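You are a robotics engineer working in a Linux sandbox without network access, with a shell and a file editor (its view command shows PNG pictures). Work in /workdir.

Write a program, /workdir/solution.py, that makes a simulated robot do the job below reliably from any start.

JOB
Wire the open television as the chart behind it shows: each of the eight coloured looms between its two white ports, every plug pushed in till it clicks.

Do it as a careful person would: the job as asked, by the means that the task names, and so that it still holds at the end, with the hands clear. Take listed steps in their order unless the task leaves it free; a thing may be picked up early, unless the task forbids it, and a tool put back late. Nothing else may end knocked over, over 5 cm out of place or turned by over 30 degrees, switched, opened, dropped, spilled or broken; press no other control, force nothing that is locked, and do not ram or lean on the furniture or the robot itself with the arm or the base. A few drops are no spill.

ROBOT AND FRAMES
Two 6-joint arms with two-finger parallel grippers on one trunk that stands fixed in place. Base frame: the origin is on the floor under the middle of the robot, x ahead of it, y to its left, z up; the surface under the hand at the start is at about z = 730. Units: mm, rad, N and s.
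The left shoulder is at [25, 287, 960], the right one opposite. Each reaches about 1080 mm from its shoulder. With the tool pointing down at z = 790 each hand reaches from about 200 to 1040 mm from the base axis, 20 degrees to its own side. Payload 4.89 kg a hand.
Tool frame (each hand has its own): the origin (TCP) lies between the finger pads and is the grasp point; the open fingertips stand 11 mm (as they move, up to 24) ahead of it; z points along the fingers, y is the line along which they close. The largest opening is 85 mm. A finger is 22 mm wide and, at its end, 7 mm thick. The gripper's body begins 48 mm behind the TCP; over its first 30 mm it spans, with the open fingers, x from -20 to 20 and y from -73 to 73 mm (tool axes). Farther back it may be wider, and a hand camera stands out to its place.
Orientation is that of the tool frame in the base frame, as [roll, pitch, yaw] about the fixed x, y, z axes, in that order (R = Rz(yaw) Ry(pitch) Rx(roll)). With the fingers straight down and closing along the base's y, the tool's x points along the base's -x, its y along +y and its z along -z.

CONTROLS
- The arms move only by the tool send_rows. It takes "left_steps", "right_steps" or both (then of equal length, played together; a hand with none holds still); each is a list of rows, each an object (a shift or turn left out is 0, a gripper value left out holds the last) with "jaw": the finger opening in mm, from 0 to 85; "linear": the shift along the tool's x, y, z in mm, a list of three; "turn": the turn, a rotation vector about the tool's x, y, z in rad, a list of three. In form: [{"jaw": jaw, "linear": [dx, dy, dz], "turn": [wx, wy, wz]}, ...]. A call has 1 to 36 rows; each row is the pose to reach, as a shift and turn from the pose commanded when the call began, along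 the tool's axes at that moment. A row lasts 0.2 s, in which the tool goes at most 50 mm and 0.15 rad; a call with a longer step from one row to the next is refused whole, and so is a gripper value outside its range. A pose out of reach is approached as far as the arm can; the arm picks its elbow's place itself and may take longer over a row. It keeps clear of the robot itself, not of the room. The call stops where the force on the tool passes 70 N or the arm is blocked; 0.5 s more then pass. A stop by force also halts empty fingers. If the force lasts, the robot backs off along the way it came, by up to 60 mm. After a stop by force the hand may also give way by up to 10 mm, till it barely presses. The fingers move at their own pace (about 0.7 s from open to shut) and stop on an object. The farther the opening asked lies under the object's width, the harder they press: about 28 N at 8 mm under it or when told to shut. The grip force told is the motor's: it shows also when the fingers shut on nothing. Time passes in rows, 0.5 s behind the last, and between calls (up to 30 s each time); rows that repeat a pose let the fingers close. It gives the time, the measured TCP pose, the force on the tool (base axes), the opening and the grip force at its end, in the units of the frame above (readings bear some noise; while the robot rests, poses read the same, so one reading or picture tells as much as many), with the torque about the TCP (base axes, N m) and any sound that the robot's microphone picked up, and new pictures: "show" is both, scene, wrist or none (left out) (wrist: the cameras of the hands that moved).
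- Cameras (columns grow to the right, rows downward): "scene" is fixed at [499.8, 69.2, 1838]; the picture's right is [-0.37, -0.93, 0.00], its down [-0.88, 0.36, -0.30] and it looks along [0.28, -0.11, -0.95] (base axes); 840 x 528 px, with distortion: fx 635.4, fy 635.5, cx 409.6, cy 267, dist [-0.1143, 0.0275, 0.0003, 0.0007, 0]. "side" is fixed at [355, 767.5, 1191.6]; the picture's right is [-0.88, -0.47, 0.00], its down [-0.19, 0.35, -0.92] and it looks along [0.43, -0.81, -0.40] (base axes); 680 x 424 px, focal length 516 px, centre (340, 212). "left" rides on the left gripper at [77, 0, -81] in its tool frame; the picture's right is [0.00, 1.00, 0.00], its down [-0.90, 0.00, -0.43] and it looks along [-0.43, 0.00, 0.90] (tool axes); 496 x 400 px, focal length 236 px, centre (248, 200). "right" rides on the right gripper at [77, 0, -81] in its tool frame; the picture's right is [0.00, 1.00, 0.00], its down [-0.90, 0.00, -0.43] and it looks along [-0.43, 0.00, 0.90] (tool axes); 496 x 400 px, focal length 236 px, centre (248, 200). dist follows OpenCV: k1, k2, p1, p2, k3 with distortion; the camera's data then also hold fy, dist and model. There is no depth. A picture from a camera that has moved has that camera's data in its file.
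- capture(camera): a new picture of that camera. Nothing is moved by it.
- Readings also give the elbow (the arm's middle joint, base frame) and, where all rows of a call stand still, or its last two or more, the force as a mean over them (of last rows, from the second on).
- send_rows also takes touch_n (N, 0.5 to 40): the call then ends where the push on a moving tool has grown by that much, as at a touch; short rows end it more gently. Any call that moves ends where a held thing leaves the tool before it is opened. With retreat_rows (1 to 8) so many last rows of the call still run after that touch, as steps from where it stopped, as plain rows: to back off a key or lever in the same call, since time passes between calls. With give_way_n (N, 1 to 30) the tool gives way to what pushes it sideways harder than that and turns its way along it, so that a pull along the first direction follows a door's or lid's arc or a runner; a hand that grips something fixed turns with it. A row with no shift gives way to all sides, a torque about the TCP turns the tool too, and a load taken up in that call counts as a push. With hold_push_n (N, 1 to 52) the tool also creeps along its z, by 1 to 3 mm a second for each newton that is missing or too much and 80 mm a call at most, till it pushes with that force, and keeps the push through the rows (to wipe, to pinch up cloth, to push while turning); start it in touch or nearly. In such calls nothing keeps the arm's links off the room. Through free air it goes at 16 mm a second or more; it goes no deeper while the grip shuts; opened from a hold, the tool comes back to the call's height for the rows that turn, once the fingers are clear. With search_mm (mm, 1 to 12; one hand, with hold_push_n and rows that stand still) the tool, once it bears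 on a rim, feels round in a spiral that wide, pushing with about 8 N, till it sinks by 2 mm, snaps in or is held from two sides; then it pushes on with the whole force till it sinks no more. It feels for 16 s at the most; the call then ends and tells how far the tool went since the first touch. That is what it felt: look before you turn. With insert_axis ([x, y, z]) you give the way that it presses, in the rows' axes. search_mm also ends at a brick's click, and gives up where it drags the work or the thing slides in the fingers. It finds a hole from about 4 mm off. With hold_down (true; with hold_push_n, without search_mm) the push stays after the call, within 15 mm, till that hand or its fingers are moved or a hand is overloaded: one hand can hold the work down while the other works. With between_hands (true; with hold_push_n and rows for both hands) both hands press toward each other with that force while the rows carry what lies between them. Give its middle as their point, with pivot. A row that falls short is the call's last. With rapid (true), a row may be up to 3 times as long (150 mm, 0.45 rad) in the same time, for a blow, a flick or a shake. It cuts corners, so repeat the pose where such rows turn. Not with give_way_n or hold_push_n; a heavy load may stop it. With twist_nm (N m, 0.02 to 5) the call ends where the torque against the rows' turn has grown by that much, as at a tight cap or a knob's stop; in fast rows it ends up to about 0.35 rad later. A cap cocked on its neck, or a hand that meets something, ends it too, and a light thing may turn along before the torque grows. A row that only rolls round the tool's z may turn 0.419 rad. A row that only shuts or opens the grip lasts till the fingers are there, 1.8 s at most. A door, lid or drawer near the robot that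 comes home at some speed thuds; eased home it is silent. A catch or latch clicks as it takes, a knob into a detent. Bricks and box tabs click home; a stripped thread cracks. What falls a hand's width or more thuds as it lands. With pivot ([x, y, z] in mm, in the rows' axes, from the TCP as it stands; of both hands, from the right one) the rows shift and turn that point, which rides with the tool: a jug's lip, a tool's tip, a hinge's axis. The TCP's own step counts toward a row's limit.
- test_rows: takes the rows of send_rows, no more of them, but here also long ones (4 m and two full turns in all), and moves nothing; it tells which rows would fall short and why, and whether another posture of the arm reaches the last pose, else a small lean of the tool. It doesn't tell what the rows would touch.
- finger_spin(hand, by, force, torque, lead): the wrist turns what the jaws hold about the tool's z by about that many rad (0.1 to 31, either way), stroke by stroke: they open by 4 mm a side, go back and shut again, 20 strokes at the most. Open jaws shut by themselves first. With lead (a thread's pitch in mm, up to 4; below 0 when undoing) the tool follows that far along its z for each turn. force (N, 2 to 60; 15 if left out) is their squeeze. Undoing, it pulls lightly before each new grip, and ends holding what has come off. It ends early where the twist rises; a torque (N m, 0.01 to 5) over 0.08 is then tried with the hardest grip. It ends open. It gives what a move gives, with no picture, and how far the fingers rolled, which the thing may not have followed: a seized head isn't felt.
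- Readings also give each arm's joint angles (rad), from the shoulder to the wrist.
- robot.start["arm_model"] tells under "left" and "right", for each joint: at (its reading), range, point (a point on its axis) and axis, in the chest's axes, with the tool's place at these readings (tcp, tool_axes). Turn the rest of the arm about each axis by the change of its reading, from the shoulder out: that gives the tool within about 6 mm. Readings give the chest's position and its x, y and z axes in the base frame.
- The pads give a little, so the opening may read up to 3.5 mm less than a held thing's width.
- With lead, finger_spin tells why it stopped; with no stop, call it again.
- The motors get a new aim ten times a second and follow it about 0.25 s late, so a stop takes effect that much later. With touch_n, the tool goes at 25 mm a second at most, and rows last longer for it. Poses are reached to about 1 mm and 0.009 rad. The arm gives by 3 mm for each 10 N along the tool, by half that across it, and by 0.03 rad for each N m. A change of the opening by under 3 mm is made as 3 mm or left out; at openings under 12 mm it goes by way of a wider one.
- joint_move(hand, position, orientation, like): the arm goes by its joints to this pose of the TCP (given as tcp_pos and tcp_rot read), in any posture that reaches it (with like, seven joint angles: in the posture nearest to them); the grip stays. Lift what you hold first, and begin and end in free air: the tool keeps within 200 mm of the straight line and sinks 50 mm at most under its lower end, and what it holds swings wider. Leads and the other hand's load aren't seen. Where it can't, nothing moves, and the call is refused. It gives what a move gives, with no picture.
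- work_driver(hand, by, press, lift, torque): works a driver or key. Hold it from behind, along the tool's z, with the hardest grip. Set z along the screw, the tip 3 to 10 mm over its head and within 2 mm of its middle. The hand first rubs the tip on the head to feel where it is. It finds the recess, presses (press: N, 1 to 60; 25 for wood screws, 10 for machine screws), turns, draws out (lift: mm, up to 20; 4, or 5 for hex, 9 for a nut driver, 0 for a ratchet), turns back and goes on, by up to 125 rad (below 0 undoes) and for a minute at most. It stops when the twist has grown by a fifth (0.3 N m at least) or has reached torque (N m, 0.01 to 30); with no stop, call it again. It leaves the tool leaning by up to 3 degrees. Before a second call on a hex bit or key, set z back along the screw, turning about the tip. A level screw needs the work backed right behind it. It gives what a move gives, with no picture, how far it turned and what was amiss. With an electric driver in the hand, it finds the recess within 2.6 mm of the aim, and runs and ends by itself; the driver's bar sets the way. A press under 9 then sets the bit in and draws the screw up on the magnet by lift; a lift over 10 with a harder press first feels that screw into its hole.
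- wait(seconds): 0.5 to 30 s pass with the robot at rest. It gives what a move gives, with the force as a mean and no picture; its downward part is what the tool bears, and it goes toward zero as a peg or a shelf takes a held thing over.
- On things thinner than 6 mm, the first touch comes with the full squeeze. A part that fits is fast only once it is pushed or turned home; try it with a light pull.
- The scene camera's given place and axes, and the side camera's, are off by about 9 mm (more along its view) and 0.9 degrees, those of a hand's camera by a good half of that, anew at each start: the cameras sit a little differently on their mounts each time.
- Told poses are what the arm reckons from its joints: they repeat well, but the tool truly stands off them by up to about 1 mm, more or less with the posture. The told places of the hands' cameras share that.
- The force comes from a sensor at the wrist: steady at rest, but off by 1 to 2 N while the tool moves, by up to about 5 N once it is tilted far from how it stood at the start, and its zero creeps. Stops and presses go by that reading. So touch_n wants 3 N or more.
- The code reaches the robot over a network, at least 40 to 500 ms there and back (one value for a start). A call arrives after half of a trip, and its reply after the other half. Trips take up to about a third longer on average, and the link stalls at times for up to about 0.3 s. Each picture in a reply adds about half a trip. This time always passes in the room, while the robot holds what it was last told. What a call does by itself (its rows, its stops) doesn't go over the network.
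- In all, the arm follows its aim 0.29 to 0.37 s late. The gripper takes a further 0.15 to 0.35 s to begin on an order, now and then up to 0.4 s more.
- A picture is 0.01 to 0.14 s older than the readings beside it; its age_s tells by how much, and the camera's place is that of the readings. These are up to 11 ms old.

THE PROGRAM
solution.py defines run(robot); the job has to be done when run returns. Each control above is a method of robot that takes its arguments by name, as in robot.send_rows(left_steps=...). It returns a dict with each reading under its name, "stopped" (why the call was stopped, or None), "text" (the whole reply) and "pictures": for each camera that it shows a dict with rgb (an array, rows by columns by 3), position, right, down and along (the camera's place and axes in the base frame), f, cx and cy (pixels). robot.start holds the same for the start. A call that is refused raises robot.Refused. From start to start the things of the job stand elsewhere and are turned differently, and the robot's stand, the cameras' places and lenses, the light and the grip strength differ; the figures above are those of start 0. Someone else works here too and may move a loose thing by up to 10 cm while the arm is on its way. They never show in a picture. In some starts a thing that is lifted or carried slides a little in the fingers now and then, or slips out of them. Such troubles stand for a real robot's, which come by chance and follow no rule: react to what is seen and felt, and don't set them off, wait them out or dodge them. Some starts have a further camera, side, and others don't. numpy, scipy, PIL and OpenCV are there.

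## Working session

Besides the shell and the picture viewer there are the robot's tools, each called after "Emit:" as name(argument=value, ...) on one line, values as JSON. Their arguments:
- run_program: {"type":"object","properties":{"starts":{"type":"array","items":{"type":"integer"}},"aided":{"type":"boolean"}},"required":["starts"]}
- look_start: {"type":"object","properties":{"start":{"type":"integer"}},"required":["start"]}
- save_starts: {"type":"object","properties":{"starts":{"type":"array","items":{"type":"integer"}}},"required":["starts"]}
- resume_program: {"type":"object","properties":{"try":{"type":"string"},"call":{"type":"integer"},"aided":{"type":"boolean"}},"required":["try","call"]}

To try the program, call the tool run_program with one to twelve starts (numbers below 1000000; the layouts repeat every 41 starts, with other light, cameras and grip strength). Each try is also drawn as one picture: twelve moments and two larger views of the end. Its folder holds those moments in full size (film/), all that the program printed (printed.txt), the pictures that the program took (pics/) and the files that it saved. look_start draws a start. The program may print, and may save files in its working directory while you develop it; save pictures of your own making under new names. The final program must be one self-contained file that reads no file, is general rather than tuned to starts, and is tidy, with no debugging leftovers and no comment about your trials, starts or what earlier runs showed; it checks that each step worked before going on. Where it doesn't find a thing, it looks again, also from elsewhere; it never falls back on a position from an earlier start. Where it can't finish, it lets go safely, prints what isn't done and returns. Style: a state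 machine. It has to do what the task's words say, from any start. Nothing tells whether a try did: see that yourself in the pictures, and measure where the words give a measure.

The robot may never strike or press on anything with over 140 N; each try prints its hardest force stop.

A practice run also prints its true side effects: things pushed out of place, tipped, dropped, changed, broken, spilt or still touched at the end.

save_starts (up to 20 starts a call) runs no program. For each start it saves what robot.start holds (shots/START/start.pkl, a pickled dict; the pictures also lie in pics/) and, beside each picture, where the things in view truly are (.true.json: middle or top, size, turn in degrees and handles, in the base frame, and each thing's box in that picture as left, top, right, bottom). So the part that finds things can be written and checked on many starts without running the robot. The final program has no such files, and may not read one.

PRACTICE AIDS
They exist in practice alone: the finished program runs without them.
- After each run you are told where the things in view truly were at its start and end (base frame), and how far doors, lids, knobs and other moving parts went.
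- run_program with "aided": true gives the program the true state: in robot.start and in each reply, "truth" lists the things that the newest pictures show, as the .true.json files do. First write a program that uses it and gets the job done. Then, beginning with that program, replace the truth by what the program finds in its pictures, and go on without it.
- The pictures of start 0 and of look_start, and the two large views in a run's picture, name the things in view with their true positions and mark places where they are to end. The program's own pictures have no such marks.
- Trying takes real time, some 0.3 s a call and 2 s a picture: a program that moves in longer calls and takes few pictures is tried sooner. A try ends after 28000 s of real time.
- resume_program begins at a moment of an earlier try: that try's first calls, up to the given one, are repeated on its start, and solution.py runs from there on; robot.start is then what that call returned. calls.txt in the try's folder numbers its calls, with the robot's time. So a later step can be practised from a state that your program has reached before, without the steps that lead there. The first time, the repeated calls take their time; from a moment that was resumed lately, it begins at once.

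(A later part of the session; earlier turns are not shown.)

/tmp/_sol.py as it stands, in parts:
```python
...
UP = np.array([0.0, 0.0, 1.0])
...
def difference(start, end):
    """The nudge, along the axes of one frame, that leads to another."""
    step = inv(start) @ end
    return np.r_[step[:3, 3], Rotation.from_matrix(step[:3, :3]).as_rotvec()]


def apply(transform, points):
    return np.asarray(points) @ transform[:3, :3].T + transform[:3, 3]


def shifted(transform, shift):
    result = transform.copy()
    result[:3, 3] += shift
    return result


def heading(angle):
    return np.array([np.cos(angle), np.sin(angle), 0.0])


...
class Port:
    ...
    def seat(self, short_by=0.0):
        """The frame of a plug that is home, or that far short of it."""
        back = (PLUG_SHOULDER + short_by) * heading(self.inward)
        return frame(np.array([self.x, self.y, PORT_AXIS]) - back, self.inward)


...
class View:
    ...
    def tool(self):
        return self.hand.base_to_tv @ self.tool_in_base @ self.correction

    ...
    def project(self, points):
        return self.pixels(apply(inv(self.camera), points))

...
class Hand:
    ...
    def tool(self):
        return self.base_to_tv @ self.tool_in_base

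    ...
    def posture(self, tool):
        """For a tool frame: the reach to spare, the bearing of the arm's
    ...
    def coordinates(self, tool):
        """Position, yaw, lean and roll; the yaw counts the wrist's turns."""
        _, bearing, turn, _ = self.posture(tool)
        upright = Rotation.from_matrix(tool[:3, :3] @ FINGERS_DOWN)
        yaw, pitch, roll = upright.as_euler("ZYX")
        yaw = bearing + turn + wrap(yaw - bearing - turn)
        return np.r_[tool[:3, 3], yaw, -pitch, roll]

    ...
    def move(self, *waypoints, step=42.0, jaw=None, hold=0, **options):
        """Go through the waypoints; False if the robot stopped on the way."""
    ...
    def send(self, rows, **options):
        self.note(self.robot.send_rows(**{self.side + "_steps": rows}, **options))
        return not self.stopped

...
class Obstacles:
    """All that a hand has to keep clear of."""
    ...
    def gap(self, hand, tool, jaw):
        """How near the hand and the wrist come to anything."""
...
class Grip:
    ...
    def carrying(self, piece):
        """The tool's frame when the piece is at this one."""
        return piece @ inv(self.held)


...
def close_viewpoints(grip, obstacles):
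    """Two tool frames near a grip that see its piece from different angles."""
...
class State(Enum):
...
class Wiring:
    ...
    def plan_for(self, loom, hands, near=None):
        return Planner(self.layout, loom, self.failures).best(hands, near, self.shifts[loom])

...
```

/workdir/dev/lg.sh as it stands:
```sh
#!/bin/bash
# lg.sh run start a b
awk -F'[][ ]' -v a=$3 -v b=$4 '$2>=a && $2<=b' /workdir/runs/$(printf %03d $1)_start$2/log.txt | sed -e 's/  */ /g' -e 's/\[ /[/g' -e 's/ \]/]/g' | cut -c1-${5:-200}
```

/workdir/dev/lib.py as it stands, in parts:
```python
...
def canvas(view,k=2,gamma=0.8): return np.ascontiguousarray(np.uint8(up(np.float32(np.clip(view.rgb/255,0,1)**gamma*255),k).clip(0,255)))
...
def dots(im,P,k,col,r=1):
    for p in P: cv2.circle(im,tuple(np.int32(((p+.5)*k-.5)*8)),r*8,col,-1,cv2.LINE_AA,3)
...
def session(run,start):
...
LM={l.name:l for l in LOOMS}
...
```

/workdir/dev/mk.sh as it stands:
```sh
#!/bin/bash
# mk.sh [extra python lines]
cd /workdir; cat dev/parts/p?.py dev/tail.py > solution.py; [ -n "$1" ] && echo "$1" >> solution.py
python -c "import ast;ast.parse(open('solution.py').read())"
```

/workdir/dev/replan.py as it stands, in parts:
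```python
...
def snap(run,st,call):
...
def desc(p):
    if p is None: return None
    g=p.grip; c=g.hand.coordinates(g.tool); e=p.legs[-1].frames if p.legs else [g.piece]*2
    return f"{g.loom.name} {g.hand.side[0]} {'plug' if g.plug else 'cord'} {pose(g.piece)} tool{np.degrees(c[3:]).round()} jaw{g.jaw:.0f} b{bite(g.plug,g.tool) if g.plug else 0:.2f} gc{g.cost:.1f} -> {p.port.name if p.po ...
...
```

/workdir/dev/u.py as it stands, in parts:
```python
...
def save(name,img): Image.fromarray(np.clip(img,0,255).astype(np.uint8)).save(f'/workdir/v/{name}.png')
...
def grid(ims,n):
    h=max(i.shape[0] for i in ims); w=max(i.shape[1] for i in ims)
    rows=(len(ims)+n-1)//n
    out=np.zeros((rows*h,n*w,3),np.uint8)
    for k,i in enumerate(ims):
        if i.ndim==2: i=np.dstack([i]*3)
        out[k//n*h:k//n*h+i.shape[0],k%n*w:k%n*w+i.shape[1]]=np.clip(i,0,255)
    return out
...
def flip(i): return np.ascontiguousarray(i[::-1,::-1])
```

Emit:
run_program(starts=[4,5,6,7,13,14,23,29], aided=true)

```text
start 4: the program ran to its end; ended at 1510 s after 553 calls; force stops 1, the hardest at 82 N; side effects: none; picture: runs/013_start4/film.png
truly, at the start (base frame, mm): red loom middle [849.0, 212.0, 734.0]; red plug middle [758.0, 238.0, 735.0], turned 73.0 degrees; red plug middle [940.0, 190.0, 735.0], turned -102.0 degrees; orange loom middle [887.0, -455.0, 732.0]; orange plug middle [793.0, -459.0, 735.0], turned 93.0 degrees; orange plug middle [982.0, -451.0, 735.0], turned -87.0 degrees; pink loom middle [770.0, 285.0, 732.0]; pink plug middle [676.0, 284.0, 735.0], turned 91.0 degrees; pink plug middle [864.0, 287.0, 735.0], turned -89.0 degrees; brown loom middle [846.0, 339.0, 732.0]; brown plug middle [762.0, 344.0, 735.0], turned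 86.0 degrees; brown plug middle [930.0, 333.0, 735.0], turned -94.0 degrees; blue loom middle [750.0, -315.0, 732.0]; blue plug middle [656.0, -305.0, 735.0], turned 84.0 degrees; blue plug middle [843.0, -325.0, 735.0], turned -96.0 degrees; green loom middle [839.0, 203.0, 732.0]
truly, at the end (base frame, mm): red loom middle [905.0, -54.0, 767.0]; red plug middle [891.0, 14.0, 774.0], turned 0.0 degrees; red plug middle [891.0, -134.0, 774.0], turned 180.0 degrees; orange loom middle [865.0, -54.0, 767.0]; orange plug middle [853.0, -134.0, 774.0], turned 179.0 degrees; orange plug middle [849.0, 14.0, 774.0], turned 0.0 degrees; pink loom middle [775.0, -32.0, 768.0]; pink plug middle [693.0, -26.0, 774.0], turned 88.0 degrees; pink plug middle [809.0, 14.0, 774.0], turned 2.0 degrees; brown loom middle [737.0, 102.0, 771.0]; brown plug middle [693.0, 122.0, 773.0], turned 91.0 degrees; brown plug middle [787.0, 85.0, 774.0], turned -89.0 degrees; blue loom middle [767.0, -85.0, 768.0]; blue plug middle [693.0, -102.0, 774.0], turned 91.0 degrees; blue plug middle [815.0, -134.0, 774.0], turned 180.0 degrees; green loom middle [739.0, -69.0, 765.0]
seated 16 sim 1510s real 1586s cpu 100s 99:INSERT>ALIGN(green) 122:shift(green) 142:INSERT>ALIGN(green) 148:INSERT>ALIGN(green) 156:PLAN>SURVEY(green) 168:INSPECT>SURVEY(purple) 190:INSERT>ALIGN(yellow) 196:INSERT>ALIGN(yellow) 202:INSERT>PUT_DOWN(yellow) 251:INSERT>ALIGN(purple) 257:INSERT>ALIGN(purple) 299:shift(brown) 340:INSERT>ALIGN(yellow) 346:INSERT>ALIGN(yellow) 372:INSERT>ALIGN(yellow) 378:INSERT>ALIGN(yellow) 428:INSERT>ALIGN(pink) 454:INSERT>ALIGN(orange) 483:INSERT>ALIGN(orange) 510:INSERT>ALIGN(blue)

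start 5: the program ran to its end; ended at 1361 s after 570 calls; force stops 0; side effects: none; picture: runs/013_start5/film.png
truly, at the start (base frame, mm): red loom middle [822.0, 99.0, 732.0]; red plug middle [730.0, 122.0, 735.0], turned 76.0 degrees; red plug middle [913.0, 76.0, 735.0], turned -104.0 degrees; orange loom middle [711.0, -453.0, 732.0]; orange plug middle [618.0, -438.0, 735.0], turned 81.0 degrees; orange plug middle [804.0, -467.0, 735.0], turned -99.0 degrees; pink loom middle [761.0, 105.0, 734.0]; pink plug middle [670.0, 82.0, 735.0], turned 104.0 degrees; pink plug middle [852.0, 129.0, 735.0], turned -76.0 degrees; brown loom middle [915.0, 177.0, 732.0]; brown plug middle [830.0, 178.0, 735.0], turned 89.0 degrees; brown plug middle [999.0, 176.0, 735.0], turned -91.0 degrees; blue loom middle [798.0, -438.0, 732.0]; blue plug middle [704.0, -428.0, 735.0], turned 84.0 degrees; blue plug middle [892.0, -447.0, 735.0], turned -96.0 degrees; green loom middle [842.0, 203.0, 732.0]
truly, at the end (base frame, mm): red loom middle [905.0, -154.0, 767.0]; red plug middle [891.0, -86.0, 774.0], turned 0.0 degrees; red plug middle [891.0, -234.0, 774.0], turned -180.0 degrees; orange loom middle [864.0, -154.0, 767.0]; orange plug middle [849.0, -86.0, 773.0], turned 0.0 degrees; orange plug middle [853.0, -234.0, 774.0], turned 180.0 degrees; pink loom middle [774.0, -130.0, 768.0]; pink plug middle [809.0, -86.0, 774.0], turned 1.0 degrees; pink plug middle [693.0, -125.0, 774.0], turned 89.0 degrees; brown loom middle [744.0, 23.0, 768.0]; brown plug middle [693.0, 22.0, 774.0], turned 90.0 degrees; brown plug middle [787.0, -15.0, 774.0], turned -91.0 degrees; blue loom middle [767.0, -185.0, 767.0]; blue plug middle [693.0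, -202.0, 773.0], turned 90.0 degrees; blue plug middle [815.0, -234.0, 774.0], turned 180.0 degrees; green loom middle [736.0, -171.0, 765.0]
seated 16 sim 1361s real 1468s cpu 97s 57:INSERT>ALIGN(green) 63:INSERT>ALIGN(green) 94:INSERT>ALIGN(green) 100:INSERT>ALIGN(green) 106:INSERT>PUT_DOWN(green) 120:shift(green) 140:INSERT>ALIGN(green) 152:INSPECT>SURVEY() 165:GRASP>SURVEY(purple) 178:GRASP>SURVEY(purple) 200:INSERT>ALIGN(purple) 206:INSERT>ALIGN(purple) 227:shift(purple) 268:INSERT>ALIGN(brown) 320:INSERT>ALIGN(yellow) 348:INSERT>ALIGN(yellow) 376:INSERT>ALIGN(pink) 382:INSERT>ALIGN(pink) 414:INSERT>ALIGN(pink) 465:INSERT>ALIGN(red)

start 6: the program ran to its end; ended at 1718 s after 693 calls; force stops 0; side effects: none; picture: runs/013_start6/film.png
truly, at the start (base frame, mm): red loom middle [735.0, 257.0, 732.0]; red plug middle [652.0, 301.0, 735.0], turned 62.0 degrees; red plug middle [819.0, 213.0, 735.0], turned -118.0 degrees; orange loom middle [915.0, -425.0, 732.0]; orange plug middle [833.0, -378.0, 735.0], turned 60.0 degrees; orange plug middle [996.0, -472.0, 735.0], turned -120.0 degrees; pink loom middle [835.0, 328.0, 732.0]; pink plug middle [741.0, 325.0, 735.0], turned 92.0 degrees; pink plug middle [929.0, 332.0, 735.0], turned -88.0 degrees; brown loom middle [834.0, 413.0, 732.0]; brown plug middle [753.0, 388.0, 735.0], turned 108.0 degrees; brown plug middle [914.0, 439.0, 735.0], turned -72.0 degrees; blue loom middle [740.0, -383.0, 732.0]; blue plug middle [663.0, -437.0, 735.0], turned 124.0 degrees; blue plug middle [817.0, -329.0, 735.0], turned -58.0 degrees; green loom middle [830.0, 273.0, 733.0]
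truly, at the end (base frame, mm): red loom middle [898.0, -57.0, 770.0]; red plug middle [891.0, 14.0, 773.0], turned 1.0 degrees; red plug middle [891.0, -134.0, 774.0], turned -180.0 degrees; orange loom middle [864.0, -54.0, 768.0]; orange plug middle [853.0, -134.0, 774.0], turned 180.0 degrees; orange plug middle [849.0, 14.0, 774.0], turned 0.0 degrees; pink loom middle [775.0, -32.0, 769.0]; pink plug middle [693.0, -25.0, 774.0], turned 89.0 degrees; pink plug middle [809.0, 14.0, 774.0], turned 1.0 degrees; brown loom middle [750.0, 115.0, 792.0]; brown plug middle [693.0, 122.0, 774.0], turned 89.0 degrees; brown plug middle [786.0, 85.0, 774.0], turned -90.0 degrees; blue loom middle [767.0, -85.0, 768.0]; blue plug middle [815.0, -134.0, 774.0], turned 179.0 degrees; blue plug middle [693.0, -102.0, 774.0], turned 90.0 degrees; green loom middle [742.0, -68.0, 765.0]
seated 16 sim 1718s real 1931s cpu 122s 55:INSERT>ALIGN(green) 77:GRASP>SURVEY(green) 88:GRASP>SURVEY(green) 99:shift(green) 119:INSERT>ALIGN(green) 125:INSERT>ALIGN(green) 131:INSERT>PUT_DOWN(green) 145:shift(green) 165:INSERT>ALIGN(green) 171:INSERT>ALIGN(green) 198:INSERT>ALIGN(purple) 204:INSERT>ALIGN(purple) 268:CARRY>PUT_DOWN(brown) 282:shift(brown) 315:shift(yellow) 363:INSERT>ALIGN(yellow) 369:INSERT>ALIGN(yellow) 375:INSERT>PUT_DOWN(yellow) 396:INSERT>ALIGN(yellow) 398:ALIGN>PUT_DOWN(yellow) 413:shift(yellow) 498:INSERT>ALIGN(red) 527:INSERT>ALIGN(red) 533:INSERT>ALIGN(red) 539:INSERT>PUT_DOWN(red) 553:shift(red) 573:INSERT>ALIGN(red) 579:INSERT>ALIGN(red) 673:INSERT>ALIGN(blue)

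start 7: the program ran to its end; ended at 1328 s after 569 calls; force stops 0; side effects: none; picture: runs/013_start7/film.png
truly, at the start (base frame, mm): red loom middle [860.0, 160.0, 732.0]; red plug middle [766.0, 160.0, 735.0], turned 90.0 degrees; red plug middle [954.0, 160.0, 735.0], turned -90.0 degrees; orange loom middle [853.0, -488.0, 732.0]; orange plug middle [763.0, -459.0, 735.0], turned 74.0 degrees; orange plug middle [944.0, -511.0, 735.0], turned -106.0 degrees; pink loom middle [965.0, 187.0, 732.0]; pink plug middle [871.0, 177.0, 735.0], turned 96.0 degrees; pink plug middle [1058.0, 196.0, 735.0], turned -84.0 degrees; brown loom middle [852.0, 337.0, 732.0]; brown plug middle [774.0, 304.0, 735.0], turned 113.0 degrees; brown plug middle [930.0, 370.0, 735.0], turned -67.0 degrees; blue loom middle [866.0, -389.0, 732.0]; blue plug middle [777.0, -418.0, 735.0], turned 108.0 degrees; blue plug middle [956.0, -360.0, 735.0], turned -72.0 degrees; green loom middle [825.0, 257.0, 732.0]
truly, at the end (base frame, mm): red loom middle [958.0, -105.0, 768.0]; red plug middle [941.0, -184.0, 774.0], turned 179.0 degrees; red plug middle [941.0, -36.0, 774.0], turned -1.0 degrees; orange loom middle [898.0, -111.0, 767.0]; orange plug middle [899.0, -36.0, 774.0], turned 0.0 degrees; orange plug middle [903.0, -184.0, 774.0], turned -179.0 degrees; pink loom middle [824.0, -80.0, 767.0]; pink plug middle [743.0, -75.0, 773.0], turned 89.0 degrees; pink plug middle [859.0, -36.0, 773.0], turned 1.0 degrees; brown loom middle [789.0, 53.0, 769.0]; brown plug middle [837.0, 35.0, 774.0], turned -89.0 degrees; brown plug middle [743.0, 72.0, 773.0], turned 92.0 degrees; blue loom middle [816.0, -135.0, 767.0]; blue plug middle [743.0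, -152.0, 774.0], turned 90.0 degrees; blue plug middle [865.0, -184.0, 774.0], turned 180.0 degrees; green loom middle [786.0, -120.0, 766.0]
seated 16 sim 1328s real 1503s cpu 95s 100:INSERT>ALIGN(purple) 106:INSERT>ALIGN(purple) 134:INSERT>ALIGN(purple) 140:INSERT>ALIGN(purple) 167:INSERT>ALIGN(brown) 190:shift(brown) 212:INSERT>ALIGN(brown) 329:INSERT>ALIGN(red) 335:INSERT>ALIGN(red) 358:shift(red) 375:shift(red) 389:shift(red) 410:INSERT>ALIGN(red) 416:INSERT>ALIGN(red) 484:INSERT>ALIGN(blue) 490:INSERT>ALIGN(blue) 496:INSERT>PUT_DOWN(blue) 524:INSERT>ALIGN(blue) 549:INSERT>ALIGN(blue)

start 13: the program ran to its end; ended at 1390 s after 582 calls; force stops 0; side effects: none; picture: runs/013_start13/film.png
truly, at the start (base frame, mm): red loom middle [761.0, 222.0, 732.0]; red plug middle [667.0, 223.0, 735.0], turned 89.0 degrees; red plug middle [855.0, 221.0, 735.0], turned -91.0 degrees; orange loom middle [806.0, -438.0, 732.0]; orange plug middle [712.0, -434.0, 735.0], turned 88.0 degrees; orange plug middle [899.0, -442.0, 735.0], turned -92.0 degrees; pink loom middle [753.0, 317.0, 732.0]; pink plug middle [659.0, 319.0, 735.0], turned 88.0 degrees; pink plug middle [847.0, 312.0, 735.0], turned -93.0 degrees; brown loom middle [694.0, 301.0, 733.0]; brown plug middle [609.0, 298.0, 735.0], turned 91.0 degrees; brown plug middle [778.0, 303.0, 737.0], turned -88.0 degrees; blue loom middle [769.0, -321.0, 732.0]; blue plug middle [675.0, -313.0, 735.0], turned 85.0 degrees; blue plug middle [863.0, -328.0, 735.0], turned -95.0 degrees; green loom middle [852.0, 302.0, 732.0]
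truly, at the end (base frame, mm): red loom middle [905.0, -55.0, 767.0]; red plug middle [891.0, 14.0, 774.0], turned 2.0 degrees; red plug middle [891.0, -134.0, 774.0], turned 180.0 degrees; orange loom middle [864.0, -53.0, 768.0]; orange plug middle [849.0, 14.0, 774.0], turned -2.0 degrees; orange plug middle [853.0, -134.0, 774.0], turned 179.0 degrees; pink loom middle [774.0, -30.0, 767.0]; pink plug middle [693.0, -25.0, 774.0], turned 88.0 degrees; pink plug middle [809.0, 14.0, 774.0], turned 1.0 degrees; brown loom middle [738.0, 103.0, 771.0]; brown plug middle [693.0, 122.0, 774.0], turned 91.0 degrees; brown plug middle [787.0, 85.0, 774.0], turned -90.0 degrees; blue loom middle [767.0, -85.0, 768.0]; blue plug middle [693.0, -102.0, 774.0], turned 90.0 degrees; blue plug middle [815.0, -134.0, 774.0], turned 180.0 degrees; green loom middle [738.0, -69.0, 765.0]
seated 16 sim 1390s real 1567s cpu 101s 72:shift(green) 130:GRASP>SURVEY(purple) 141:shift(purple) 162:INSERT>ALIGN(purple) 204:shift(brown) 224:INSERT>ALIGN(brown) 251:INSERT>ALIGN(yellow) 344:INSERT>ALIGN(red) 350:INSERT>ALIGN(red) 356:INSERT>PUT_DOWN(red) 384:INSERT>ALIGN(red) 390:INSERT>ALIGN(red) 396:INSERT>PUT_DOWN(red) 415:ALIGN>PUT_DOWN(red) 438:INSERT>ALIGN(red) 463:INSERT>ALIGN(red) 512:INSERT>ALIGN(orange) 562:INSERT>ALIGN(blue)

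start 14: the program ran to its end; ended at 1796 s after 803 calls; force stops 0; side effects: none; picture: runs/013_start14/film.png
truly, at the start (base frame, mm): red loom middle [892.0, 155.0, 732.0]; red plug middle [803.0, 185.0, 735.0], turned 71.0 degrees; red plug middle [981.0, 124.0, 735.0], turned -109.0 degrees; orange loom middle [792.0, -450.0, 736.0]; orange plug middle [701.0, -423.0, 735.0], turned 73.0 degrees; orange plug middle [882.0, -477.0, 735.0], turned -107.0 degrees; pink loom middle [745.0, 284.0, 734.0]; pink plug middle [684.0, 351.0, 735.0], turned 53.0 degrees; pink plug middle [776.0, 196.0, 735.0], turned -175.0 degrees; brown loom middle [760.0, 271.0, 733.0]; brown plug middle [684.0, 233.0, 735.0], turned 116.0 degrees; brown plug middle [835.0, 308.0, 735.0], turned -64.0 degrees; blue loom middle [799.0, -398.0, 732.0]; blue plug middle [708.0, -373.0, 735.0], turned 75.0 degrees; blue plug middle [889.0, -423.0, 735.0], turned -105.0 degrees; green loom middle [843.0, 257.0, 733.0]
truly, at the end (base frame, mm): red loom middle [960.0, -105.0, 767.0]; red plug middle [941.0, -184.0, 773.0], turned 178.0 degrees; red plug middle [941.0, -36.0, 774.0], turned 0.0 degrees; orange loom middle [910.0, -108.0, 770.0]; orange plug middle [903.0, -184.0, 773.0], turned -179.0 degrees; orange plug middle [899.0, -36.0, 774.0], turned -1.0 degrees; pink loom middle [824.0, -81.0, 766.0]; pink plug middle [859.0, -36.0, 773.0], turned 0.0 degrees; pink plug middle [743.0, -75.0, 773.0], turned 89.0 degrees; brown loom middle [791.0, 41.0, 770.0]; brown plug middle [743.0, 72.0, 773.0], turned 92.0 degrees; brown plug middle [837.0, 35.0, 774.0], turned -89.0 degrees; blue loom middle [817.0, -136.0, 768.0]; blue plug middle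 [743.0, -152.0, 774.0], turned 90.0 degrees; blue plug middle [865.0, -184.0, 774.0], turned -179.0 degrees; green loom middle [788.0, -118.0, 768.0]
seated 16 sim 1796s real 2157s cpu 114s 74:GRASP>SURVEY(pink) 85:GRASP>SURVEY(pink) 96:GRASP>SURVEY(pink) 107:GRASP>SURVEY(pink) 118:shift(pink) 204:INSERT>ALIGN(purple) 210:INSERT>ALIGN(purple) 238:INSERT>ALIGN(purple) 273:PLAN>SURVEY(brown) 292:shift(brown) 314:INSERT>ALIGN(brown) 320:INSERT>ALIGN(brown) 369:INSERT>ALIGN(orange) 370:ALIGN>PUT_DOWN(orange) 385:CARRY>PUT_DOWN(orange) 402:shift(orange) 417:shift(orange) 432:ALIGN>PUT_DOWN(orange) 447:shift(orange) 467:INSERT>ALIGN(orange) 473:INSERT>ALIGN(orange) 500:INSERT>ALIGN(yellow) 506:INSERT>ALIGN(yellow) 534:INSERT>ALIGN(yellow) 561:INSERT>ALIGN(red) 584:shift(red) 606:INSERT>ALIGN(red) 612:INSERT>ALIGN(red) 618:INSERT>PUT_DOWN(red) 640:INSERT>ALIGN(red) 641:ALIGN>PUT_DOWN(red) 662:INSERT>ALIGN(red) 668:INSERT>ALIGN(red) 669:ALIGN>PUT_DOWN(red) 690:INSERT>ALIGN(red) 696:INSERT>ALIGN(red) 745:INSERT>ALIGN(blue) 746:ALIGN>PUT_DOWN(b

start 23: the program ran to its end; ended at 1652 s after 745 calls; force stops 0; side effects: none; picture: runs/013_start23/film.png
truly, at the start (base frame, mm): red loom middle [882.0, 88.0, 732.0]; red plug middle [789.0, 101.0, 735.0], turned 82.0 degrees; red plug middle [975.0, 75.0, 735.0], turned -98.0 degrees; orange loom middle [805.0, -496.0, 732.0]; orange plug middle [713.0, -518.0, 735.0], turned 103.0 degrees; orange plug middle [896.0, -474.0, 735.0], turned -77.0 degrees; pink loom middle [934.0, 202.0, 734.0]; pink plug middle [845.0, 231.0, 735.0], turned 73.0 degrees; pink plug middle [1023.0, 172.0, 735.0], turned -108.0 degrees; brown loom middle [963.0, 294.0, 732.0]; brown plug middle [880.0, 308.0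, 735.0], turned 81.0 degrees; brown plug middle [1046.0, 280.0, 735.0], turned -99.0 degrees; blue loom middle [797.0, -412.0, 732.0]; blue plug middle [702.0, -413.0, 735.0], turned 91.0 degrees; blue plug middle [891.0, -411.0, 735.0], turned -89.0 degrees; green loom middle [930.0, 199.0, 732.0]
truly, at the end (base frame, mm): red loom middle [961.0, -158.0, 769.0]; red plug middle [941.0, -234.0, 774.0], turned 178.0 degrees; red plug middle [941.0, -86.0, 774.0], turned -1.0 degrees; orange loom middle [915.0, -154.0, 767.0]; orange plug middle [903.0, -234.0, 774.0], turned 180.0 degrees; orange plug middle [899.0, -86.0, 774.0], turned 0.0 degrees; pink loom middle [822.0, -125.0, 768.0]; pink plug middle [743.0, -125.0, 774.0], turned 92.0 degrees; pink plug middle [859.0, -86.0, 774.0], turned 2.0 degrees; brown loom middle [794.0, 23.0, 767.0]; brown plug middle [837.0, -15.0, 774.0], turned -90.0 degrees; brown plug middle [743.0, 22.0, 774.0], turned 90.0 degrees; blue loom middle [817.0, -185.0, 768.0]; blue plug middle [743.0, -202.0, 774.0], turned 90.0 degrees; blue plug middle [865.0, -234.0, 774.0], turned 179.0 degrees; green loom middle [787.0, -169.0, 768.0]
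seated 16 sim 1652s real 1847s cpu 120s 73:GRASP>SURVEY(pink) 92:INSERT>ALIGN(pink) 119:INSERT>ALIGN(green) 125:INSERT>ALIGN(green) 156:INSERT>ALIGN(green) 162:INSERT>ALIGN(green) 168:INSERT>PUT_DOWN(green) 182:GRASP>SURVEY(green) 193:GRASP>SURVEY(green) 204:GRASP>SURVEY(green) 215:shift(green) 228:shift(green) 283:shift(purple) 303:INSERT>ALIGN(purple) 309:INSERT>ALIGN(purple) 315:INSERT>PUT_DOWN(purple) 336:INSERT>ALIGN(purple) 342:INSERT>ALIGN(purple) 407:CARRY>PUT_DOWN(yellow) 496:shift(red) 516:INSERT>ALIGN(red) 522:INSERT>ALIGN(red) 528:INSERT>PUT_DOWN(red) 544:shift(red) 557:shift(red) 577:INSERT>ALIGN(red) 583:INSERT>ALIGN(red) 643:GRASP>SURVEY(blue) 657:GRASP>SURVEY(blue) 672:shift(blue) 698:INSERT>ALIGN(blue) 726:INSERT>ALIGN(blue)

start 29: the program ran to its end; ended at 1279 s after 545 calls; force stops 0; side effects: none; picture: runs/013_start29/film.png
truly, at the start (base frame, mm): red loom middle [725.0, 17.0, 732.0]; red plug middle [631.0, 20.0, 735.0], turned 88.0 degrees; red plug middle [819.0, 14.0, 735.0], turned -92.0 degrees; orange loom middle [910.0, -538.0, 733.0]; orange plug middle [825.0, -578.0, 737.0], turned 116.0 degrees; orange plug middle [995.0, -498.0, 735.0], turned -66.0 degrees; pink loom middle [863.0, 90.0, 732.0]; pink plug middle [769.0, 97.0, 735.0], turned 86.0 degrees; pink plug middle [957.0, 84.0, 735.0], turned -94.0 degrees; brown loom middle [777.0, 187.0, 732.0]; brown plug middle [697.0, 160.0, 735.0], turned 108.0 degrees; brown plug middle [857.0, 213.0, 735.0], turned -72.0 degrees; blue loom middle [808.0, -533.0, 732.0]; blue plug middle [715.0, -547.0, 735.0], turned 99.0 degrees; blue plug middle [901.0, -519.0, 735.0], turned -81.0 degrees; green loom middle [801.0, 56.0, 732.0]
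truly, at the end (base frame, mm): red loom middle [904.0, -254.0, 767.0]; red plug middle [891.0, -186.0, 774.0], turned 0.0 degrees; red plug middle [891.0, -334.0, 774.0], turned -180.0 degrees; orange loom middle [865.0, -254.0, 767.0]; orange plug middle [853.0, -334.0, 774.0], turned 179.0 degrees; orange plug middle [849.0, -186.0, 774.0], turned 0.0 degrees; pink loom middle [775.0, -234.0, 769.0]; pink plug middle [809.0, -186.0, 774.0], turned 2.0 degrees; pink plug middle [693.0, -225.0, 774.0], turned 88.0 degrees; brown loom middle [737.0, -98.0, 770.0]; brown plug middle [787.0, -115.0, 774.0], turned -90.0 degrees; brown plug middle [693.0, -78.0, 774.0], turned 91.0 degrees; blue loom middle [767.0, -285.0, 768.0]; blue plug middle [815.0, -334.0, 774.0], turned 180.0 degrees; blue plug middle [693.0, -302.0, 774.0], turned 90.0 degrees; green loom middle [740.0, -268.0, 766.0]
seated 16 sim 1279s real 1389s cpu 88s 57:INSERT>ALIGN(green) 63:INSERT>ALIGN(green) 94:INSERT>ALIGN(green) 100:INSERT>ALIGN(green) 213:INSERT>ALIGN(brown) 219:INSERT>ALIGN(brown) 242:shift(brown) 264:INSERT>ALIGN(brown) 291:INSERT>ALIGN(yellow) 319:INSERT>ALIGN(yellow) 325:INSERT>ALIGN(yellow) 352:INSERT>ALIGN(pink) 403:INSERT>ALIGN(red) 426:GRASP>SURVEY(red) 437:GRASP>SURVEY(red) 448:GRASP>SURVEY(red) 459:GRASP>SURVEY(red) 470:shift(red)
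```

```bash
cd /workdir; for s in 29 5; do grep -h 'hold_' runs/013_start$s/log.txt | sed -e 's/  */ /g' -e 's/\[ /[/g' -e 's/ \]/]/g' -e 's/searc4//' -e 's/; the.*touch:/ /' | cut -c1-175 | head -16; done; dev/lg.sh 13 29 50 66 | grep -v view
```

```text
[55 137s] r 3 hold_20  [-81.9 96. 796.3] [178.9 -7.7 -0.2] F [1.4 0.7 -0.5] jaw 12.7 it sank and bears again, or is held from two sides uch: [-5.8, -0.3, 2.6]
[61 159s] r 3 hold_24  [-82.1 96.6 796.8] [180.6 -8.1 0.1] F [1.6 0.2 -1.1] jaw 12.7 it sank and bears again, or is held from two sides ouch: [-6.2, 0.8, 3.0]
[67 173s] r 3 hold_32  [-86.5 95.8 794.8] [179.9 -8.3 -0.5] F [1.5 0.8 -0.7] jaw 12.7 snap it sank and bears again, or is held from two sides ch: [-10.2, -0.1, 0.9]
[92 228s] r 3 hold_20  [0.9 -104.2 795.8] [-0.2 -26.9 -0.1] F [-2.5 -1.6 -1.4] jaw 12.7 it sank and bears again, or is held from two sides touch: [8.0, 0.3, 0.7]
[98 240s] r 3 hold_24  [2.6 -104.2 795.7] [0.1 -29.2 0.1] F [-1.5 -1. -0.9] jaw 12.7 it sank and bears again, or is held from two sides ouch: [9.2, 0.7, -0.5]
[104 251s] r 3 hold_32  [5.3 -103.9 795.] [0. -30.9 0.1] F [-3.2 -1.1 2.2] jaw 12.7 snap it sank and bears again, or is held from two sides uch: [10.8, 0.7, -0.8]
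[124 307s] r 3 hold_20  [71. -63.4 796.6] [89.6 5.8 4.7] F [-1. 2.7 -0.2] jaw 17.3 snap it sank and bears again, or is held from two sides uch: [-0.7, -7.7, 1.3]
[146 349s] r 3 hold_20  [65.8 71.3 794.5] [89.9 -2.5 0.4] F [-1.7 -1.2 -0.1] jaw 16.8 snap it sank and bears again, or is held from two sides ouch: [-0.2, 7.3, 0.9]
[167 408s] r 3 hold_20  [-83.9 -176. 794.9] [-180.9 -5.4 0.1] F [0.9 0.6 1.5] jaw 12.7 snap it sank and bears again, or is held from two sides uch: [-7.4, -0.6, 1.8]
[190 457s] r 3 hold_20  [-4.5 -194.6 794.3] [-1.1 -4.5 2.6] F [-2.5 0.7 0.9] jaw 13.2 snap it sank and bears again, or is held from two sides ouch: [7.3, -0.4, 1.0]
[211 523s] l 3 hold_20  [-80.6 187.4 795.7] [0.9 7.5 0.1] F [1.7 -0.8 0.1] jaw 17.3 it sank and bears again, or is held from two sides uch: [-5.2, -0.3, 3.0]
[217 545s] l 3 hold_24  [-81. 187.4 796.2] [0.5 7.6 -0.1] F [2.3 0.1 -0.1] jaw 16.8 it sank and bears again, or is held from two sides uch: [-5.6, -0.2, 3.2]
[223 556s] l 3 hold_32  [-85.2 187.3 794.5] [0.4 7.4 -0.1] F [2. -0.4 -0.2] jaw 17.3 snap it sank and bears again, or is held from two sides ch: [-10.1, -0.6, 1.5]
[262 639s] l 3 hold_20  [-4.7 149.3 795.9] [-1.4 -5.1 2.8] F [-0.7 -0.3 -0.1] jaw 17.3 it sank and bears again, or is held from two sides touch: [6.7, 0.3, 1.2]
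[268 648s] l 3 hold_24  [-3. 149.1 795.1] [0. -3.5 2.4] F [-1.4 -0.5 1.8] jaw 17.3 snap it sank and bears again, or is held from two sides ouch: [7.2, -0.3, 0.6]
[289 707s] r 3 hold_20  [-83.9 -95.9 794.9] [0. 8.6 -0.] F [0.7 0.9 0.1] jaw 12.7 it sank and bears again, or is held from two sides ouch: [-7.4, 0.3, 1.7]
[55 139s] r 3 hold_20  [-83.3 95.8 796.3] [179.8 -8.7 -0.7] F [1. 0.5 0.9] jaw 12.8 it sank and bears again, or is held from two sides uch: [-6.1, -0.5, 1.9]
[61 157s] r 3 hold_24  [-83.1 95.3 796.5] [178.6 -7.9 -0.8] F [0.3 -0.5 0.2] jaw 12.8 it sank and bears again, or is held from two sides uch: [-5.7, -0.5, 2.6]
[67 172s] r 3 hold_32  [-87.9 96. 795.1] [180.1 -8.3 -0.6] F [0.7 0.2 0.4] jaw 12.8 snap it sank and bears again, or is held from two sides uch: [-10.6, 0.1, 1.2]
[92 231s] r 3 hold_20  [-0.1 -103.2 797.4] [-0.9 -25.2 -0.2] F [0.5 -0.6 -1.] jaw 12.8 it sank and bears again, or is held from two sides touch: [6.8, 0.7, 0.9]
[98 254s] r 3 hold_24  [2.1 -103.7 797.1] [0.4 -28.5 -0.3] F [-7.6 -1.7 -3.1] jaw 12.8 touch: [8.3, 0.2, 0.3]
[104 268s] r 3 hold_32  [2.9 -103.4 797.6] [0.3 -29.9 -0.7] F [-0.2 -1.8 -1.2] jaw 12.8 it sank and bears again, or is held from two sides touch: [8.8, 0.6, 0.2]
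[138 337s] r 3 hold_20  [-4.2 -104.3 795.5] [1.3 -8.1 0.4] F [0.1 -1.1 -0.1] jaw 12.8 it sank and bears again, or is held from two sides ouch: [8.4, -0.1, 1.7]
[144 347s] r 3 hold_24  [-3.3 -103.3 794.8] [0.2 -5.8 -0.5] F [-1.1 -0.9 -0.4] jaw 12.8 snap it sank and bears again, or is held from two sides touch: [8.0, 0.6, 1.3]
[198 470s] r 3 hold_20  [-4.6 -193.7 803.1] [-0.1 -10.3 -0.2] F [-1. -1.9 -0.4] jaw 12.8 it sank and bears again, or is held from two sides ouch: [7.3, -0.2, 5.4]
[204 485s] r 3 hold_24  [-3.2 -193.5 801.2] [-0.4 -10.7 0.] F [-0.4 -2.2 -1.] jaw 12.8 it sank and bears again, or is held from two sides ouch: [8.0, -0.2, 2.8]
[210 501s] r 3 hold_32  [1.9 -193.1 799.8] [-0.8 -12.6 -0.5] F [0.1 -2.6 0.8] jaw 12.8 snap it sank and bears again, or is held from two sides ouch: [11.5, 0.3, 0.8]
[245 570s] r 3 hold_20  [-85.2 -175.7 797.8] [-0.1 5. -0.1] F [1.4 -0.9 0.4] jaw 12.8 snap it sank and bears again, or is held from two sides ouch: [-7.1, 0.2, 0.8]
[266 637s] l 3 hold_20  [-8.8 148.9 799.3] [1.2 -0. 1.4] F [-1.7 -0.7 -0.8] jaw 16.8 it sank and bears again, or is held from two sides ouch: [6.5, -0.6, 3.3]
[272 650s] l 3 hold_24  [-5.8 149.2 797.8] [-0.1 0.6 0.9] F [-1.4 0.2 -2.] jaw 16.8 snap it sank and bears again, or is held from two sides ouch: [9.1, -0.3, 1.3]
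[296 704s] l 3 hold_20  [-81.6 186.9 797.4] [-179.9 -5.6 0.2] F [2.6 1. -1.6] jaw 16.8 snap it sank and bears again, or is held from two sides ouch: [-8.1, 0.5, 1.2]
[318 775s] r 3 hold_20  [-79.7 -96.1 793.] [-1.9 0.4 -1.1] F [9.1 9.4 -1.5] jaw 12.8 ouch: [-2.7, 0.4, 0.1]
[50 103s] r 23 [-23.7 -157.1 1073.8] [99.6 0.4 -0.] F [-0.5 0.4 -0.3] jaw 13.2 
[51 122s] r 28 touch9 [-71.8 97.7 809.1] [179.8 1. -0.1] F [-0.5 0.1 0.6] jaw 13.2 
[51 122s] ALIGN 0 
[52 122s] held 0.5 [0.05 0.02 -0.01 0.05 0.15 0.3] 0.53 
[52 122s] held 3 [0.08 0.04 -0.04 0.39 0.16 0.3] 0.54 
[52 122s] register [-0.55 0.07 -0.13 0.01 0.07 0.02] 117 0.92
[53 124s] r 2 touch6 [-70.5 96.3 793.4] [179.8 1. -0.1] F [-0.8 -0.2 0.2] jaw 12.7 
[54 125s] r 2 [-73.7 96.3 793.7] [179.8 1. -0.1] F [-0.1 -0.1 1.1] jaw 12.7 
[54 125s] INSERT 0 
[55 137s] r 3 hold_20 searc4 [-81.9 96. 796.3] [178.9 -7.7 -0.2] F [1.4 0.7 -0.5] jaw 12.7 it sank and bears again, or is held from two sides uch: [-5.8, -0.3, 2.6]
[56 139s] r 3 [-70. 96. 793.4] [179.7 1.3 0.1] F [-0.4 0. -0.7] jaw 12.7 
[57 140s] r 2 [-70.1 95.7 807.7] [179.7 0.7 0.1] F [-0.7 0.5 -0.2] jaw 12.7 
[57 140s] !! 57:INSERT>ALIGN(green)
[57 140s] ALIGN 0 
[58 140s] held 0.5 [-0.57 -0.08 -0.28 0.07 -0.26 0.22] 0.56 
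[58 140s] held 3 [-1.18 -0.06 0.35 0.8 0.02 0.36] 0.57 
[58 140s] register [-0.66 -0.02 -0.16 0.03 0.02 0.08] 137 0.93
[59 142s] r 2 touch6 [-70.1 96. 794.] [179.7 0.8 -0.4] F [-0.5 0.4 0.8] jaw 12.7 
[60 143s] r 2 [-73.3 96. 794.] [179.1 0.7 0.1] F [-0.6 0.4 0.1] jaw 12.7 
[60 143s] INSERT 0 
[61 159s] r 3 hold_24 searc4 [-82.1 96.6 796.8] [180.6 -8.1 0.1] F [1.6 0.2 -1.1] jaw 12.7 it sank and bears again, or is held from two sides ouch: [-6.2, 0.8, 3.0]
[62 160s] r 3 [-70. 96.3 794.3] [179.6 0.7 -0.2] F [-0.9 -0.1 -0.5] jaw 12.7 
[63 161s] r 2 [-69.6 95.3 807.6] [179.6 0.7 -0.2] F [-0.8 0.4 -0.6] jaw 12.7 
[63 161s] !! 63:INSERT>ALIGN(green)
[63 161s] ALIGN 0 
[64 161s] held 0.5 [-0.93 0.05 -0.51 0.04 0.21 0.08] 0.6 
[64 161s] held 3 [-1.88 0.08 0.48 0.71 0.86 0.28] 0.61 
[64 161s] register [-0.42 0.25 0.03 0.03 0. 0.08] 136 0.91
[65 163s] r 2 touch6 [-71.4 96.3 794.2] [179.6 0.7 -0.2] F [-0.8 0.2 0.] jaw 12.7 
[66 164s] r 2 [-73. 96.1 794.5] [179.6 1.1 0.3] F [-0.3 0.3 0.] jaw 12.7 
[66 164s] INSERT 0 
```

```bash
cd /workdir; grep -n 'passed\|over 70\|force on the tool' runs/013_start4/log.txt | cut -c1-200 | head; grep -i 'force\|stop' runs/013_start4/calls.txt | head -3
```

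```text
94:[82 211s]     l 17  [228.4 362.8 808. ] [ 8.5 13.9 -1. ] F [-1.4 -0.7  4.4] jaw 84.7  the force on the tool passed its limit at 82 N (th
```

```bash
cd /workdir; dev/lg.sh 13 4 74 86 | grep -v plugs; ls runs/013_start29/*PLAN.pk | head -2; cat > /tmp/hook.py <<'E'
RESUME='/workdir/runs/013_start29/s0037_PLAN.pk'
def HOOK(w,state):
    if state is not State.INSERT: return None
    grip,port=w.plan_made.grip,w.plan_made.port; hand=grip.hand; inward=heading(port.inward); left=heading(port.inward+np.pi/2)
    _N['state']='X'
    for piv,dy,dz in ((1,0,0),(1,0,1.5),(1,0,-1.5),(1,1.5,0),(1,0,2.5),(1,0,-2.5),(0,0,0),(0,0,-2)):
        off=dy*left+dz*UP
        hand.move(grip.carrying(shifted(port.seat(11),off)),hold=1); hand.move(grip.carrying(shifted(port.seat(8.5),off)),hold=1)
        t=_N['t']; f0=hand.force; hand.heard=''
        o=dict(pivot=apply(grip.held,(12,0,0)).tolist(),hold_push_n=20) if piv else dict(hold_push_n=9)
        hand.send([{}]*3,search_mm=4,insert_axis=(hand.tool[:3,:3].T@inward).tolist(),**o)
        d=difference(port.seat(),hand.tool@grip.held)
        print((piv,dy,dz),'t%.0f'%(_N['t']-t),d[:3].round(1),np.degrees(d[3:]).round(1),(hand.force-f0).round(0),hand.heard,(hand.stopped or '')[30:60])
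        hand.move(grip.carrying(port.seat(6)),step=3); hand.move(grip.carrying(port.seat(12)),step=3,hold=1)
    raise KeyError
E
dev/mk.sh "$(cat /tmp/hook.py)"
```

```text
[74 188s] r 2 touch6 [107.1 -51.3 793.4] [-90.3 -0.5 -0.5] F [0.4 -0.9 0.2] jaw 22.0 
[75 189s] r 2 [107.6 -53.8 793.9] [-90.3 -0.5 -0.4] F [-0.5 -0.4 1.9] jaw 22.0 
[75 189s] INSERT 1 
[76 193s] r 3 hold_20 searc4 [107.1 -62.6 794.7] [-89.8 -3.4 -0.2] F [0.6 2.7 0.7] jaw 22.0 snap it sank and bears again, or is held from two sides uch: [-0.2, -5.4, 0.8]
[76 193s] RELEASE 2 
[77 196s] r 4 [107.1 -63. 794.5] [-89.7 -3.3 -0.3] F [-0.1 0.3 0.4] jaw 29.9 
[78 197s] r 2 [107.1 -63. 839.6] [-89.7 -3.3 -0.2] F [0.4 -0.2 0.2] jaw 29.9 
[78 197s] SURVEY 2 ['pan', 'pan']
[80 201s] view 28 r [1. 0. 890.]
[80 201s] PLAN 2 
[80 201s] plan green l plug [184.8 299.2 735.][9.3 0. 0.] tool[9. 10. 0.] jaw26 b0.52 gc0.2 -> MAIN lay-80 c0.6
[80 201s] INSPECT 2 
[82 211s] l 17 [228.4 362.8 808.] [8.5 13.9 -1.] F [-1.4 -0.7 4.4] jaw 84.7 the force on the tool passed its limit at 82 N (th
[83 211s] view 29 l [228. 363. 808.]
[85 214s] view 30 l [155. 297. 790.]
[85 214s] measured ('[184.7 298.2 735.1][8.2 -1.4 -3.]', 1.44, '')
[85 214s] plan green l plug [184.7 298.2 735.1][8.2 -1.4 0.] tool[8. 11. -0.] jaw26 b0.47 gc0.4 -> MAIN lay-80 c0.7
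[85 214s] GRASP 2 
[86 221s] l 2 [172.4 297.2 796.8] [8.4 11.2 -0.] F [-1.1 -0.3 1.2] jaw 25.5 
runs/013_start29/s0037_PLAN.pk
runs/013_start29/s0077_PLAN.pk
```

Emit:
resume_program(try="013_start29", call=37)

```text
start 29: the program ran to its end; ended at 217 s after 57 calls; force stops 0; side effects: green loom a is still touched; picture: runs/014_start29/film.png
truly, at the start (base frame, mm): red loom middle [725.0, 17.0, 732.0]; red plug middle [631.0, 20.0, 735.0], turned 88.0 degrees; red plug middle [819.0, 14.0, 735.0], turned -92.0 degrees; orange loom middle [910.0, -538.0, 733.0]; orange plug middle [825.0, -578.0, 737.0], turned 116.0 degrees; orange plug middle [995.0, -498.0, 735.0], turned -66.0 degrees; pink loom middle [863.0, 90.0, 732.0]; pink plug middle [769.0, 97.0, 735.0], turned 86.0 degrees; pink plug middle [957.0, 84.0, 735.0], turned -94.0 degrees; brown loom middle [777.0, 187.0, 732.0]; brown plug middle [697.0, 160.0, 735.0], turned 108.0 degrees; brown plug middle [857.0, 213.0, 735.0], turned -72.0 degrees; blue loom middle [808.0, -533.0, 732.0]; blue plug middle [715.0, -547.0, 735.0], turned 99.0 degrees; blue plug middle [901.0, -519.0, 735.0], turned -81.0 degrees; green loom middle [801.0, 56.0, 732.0]
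truly, at the end (base frame, mm): red loom middle [725.0, 17.0, 732.0]; red plug middle [631.0, 20.0, 735.0], turned 88.0 degrees; red plug middle [819.0, 14.0, 735.0], turned -92.0 degrees; orange loom middle [910.0, -538.0, 733.0]; orange plug middle [825.0, -578.0, 737.0], turned 116.0 degrees; orange plug middle [995.0, -498.0, 735.0], turned -66.0 degrees; pink loom middle [863.0, 90.0, 732.0]; pink plug middle [769.0, 97.0, 735.0], turned 86.0 degrees; pink plug middle [957.0, 84.0, 735.0], turned -94.0 degrees; brown loom middle [777.0, 187.0, 732.0]; brown plug middle [697.0, 160.0, 735.0], turned 108.0 degrees; brown plug middle [857.0, 213.0, 735.0], turned -72.0 degrees; blue loom middle [808.0, -533.0, 732.0]; blue plug middle [715.0, -547.0, 735.0], turned 99.0 degrees; blue plug middle [901.0, -519.0, 735.0], turned -81.0 degrees; green loom middle [771.0, -251.0, 763.0]
(1, 0, 0) t4 [ 0.3 -0.4  0.3] [-0.1  0.8  0.1] [1. 0. 0.] snap  it sank and bears again, or i
(1, 0, 1.5) t6 [ 0.3 -0.5  0.4] [0.3 0.9 0.1] [ 1.  1. -0.] snap  it sank and bears again, or i
(1, 0, -1.5) t4 [ 0.  -0.1 -0.3] [-0.3  1.1  0.1] [ 1.  1. -1.] snap  it sank and bears again, or i
(1, 1.5, 0) t6 [ 0.3 -0.6  0.3] [-0.2  1.1  0.2] [ 0. -0. -1.] snap  it sank and bears again, or i
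(1, 0, 2.5) t5 [ 0.2 -0.5  0.8] [-0.4  1.   0.2] [ 1.  0. -1.] snap  it sank and bears again, or i
(1, 0, -2.5) t7 [ 0.7 -0.5  0.2] [-0.2  0.8  0.1] [1. 0. 0.] snap  it sank and bears again, or i
(0, 0, 0) t9 [-3.4 -0.4  0.5] [-0.8  1.3 -0.5] [-1.  0. -1.]   it sank and bears again, or i
(0, 0, -2) t9 [-3.5 -0.5  0.5] [-1.2  1.8 -0.1] [ 0. -0. -1.]   it sank and bears again, or i
Traceback (most recent call last):
  File "solution.py", line 2168, in run
    new = (HOOK and HOOK(w, state)) or w.step(state)
                    ~~~~^^^^^^^^^^
  File "solution.py", line 2196, in HOOK
    raise KeyError
KeyError

seated 0 sim 217s real 214s cpu 3s
```

```bash
cd /workdir/dev; cat > t20.py <<'E'
from replan import *
w=snap(13,4,80); p=w.plan_for(LM['green'],w.hands); print(desc(p)); O=Obstacles(w.layout); h=p.grip.hand
for t in close_viewpoints(p.grip,O): print(h.coordinates(t), O.gap(h,t,85), h.posture(t)[0], h.posture(t)[3].round())
print(h.coordinates(h.tool), h.base_to_tv[:3,3])
H,view=session(13,4); ims=[]
for n in (29,30):
    v=view(n); im=canvas(v,1.5)
    for z in (730,780,830): 
        P=v.project(np.array([(258,y,z) for y in range(200,600,10)],float)); dots(im,P,1.5,(255,255,0))
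    ims.append(flip(im))
save('vs',grid(ims,2))
E
python t20.py; sed -n 80,83p ../runs/013_start4/calls.txt
```

```text
green l plug [184.8 299.2 735. ][9. 0. 0.] tool[ 9. 10.  0.] jaw26 b0.52 gc0.2 -> MAIN lay-80 c0.6
[225.828 365.524 801.277   0.162   0.17    0.   ] 6.035175199491391 5.699646659210316 [[ 185.  359. 1040.]
 [  87.  358. 1023.]
 [  86.  492. 1023.]]
[156.906 297.431 789.295   0.162   0.17    0.   ] 9.231717815613532 62.47625119542283 [[ 116.  291. 1028.]
 [  18.  298. 1011.]
 [  28.  432. 1011.]]
[-384.193  405.583 1058.608    0.003    0.002    0.   ] [-783.964   66.154    0.008]
80 201.1 s capture
81 206.2 s send_rows
82 211.1 s send_rows
83 211.6 s capture
```

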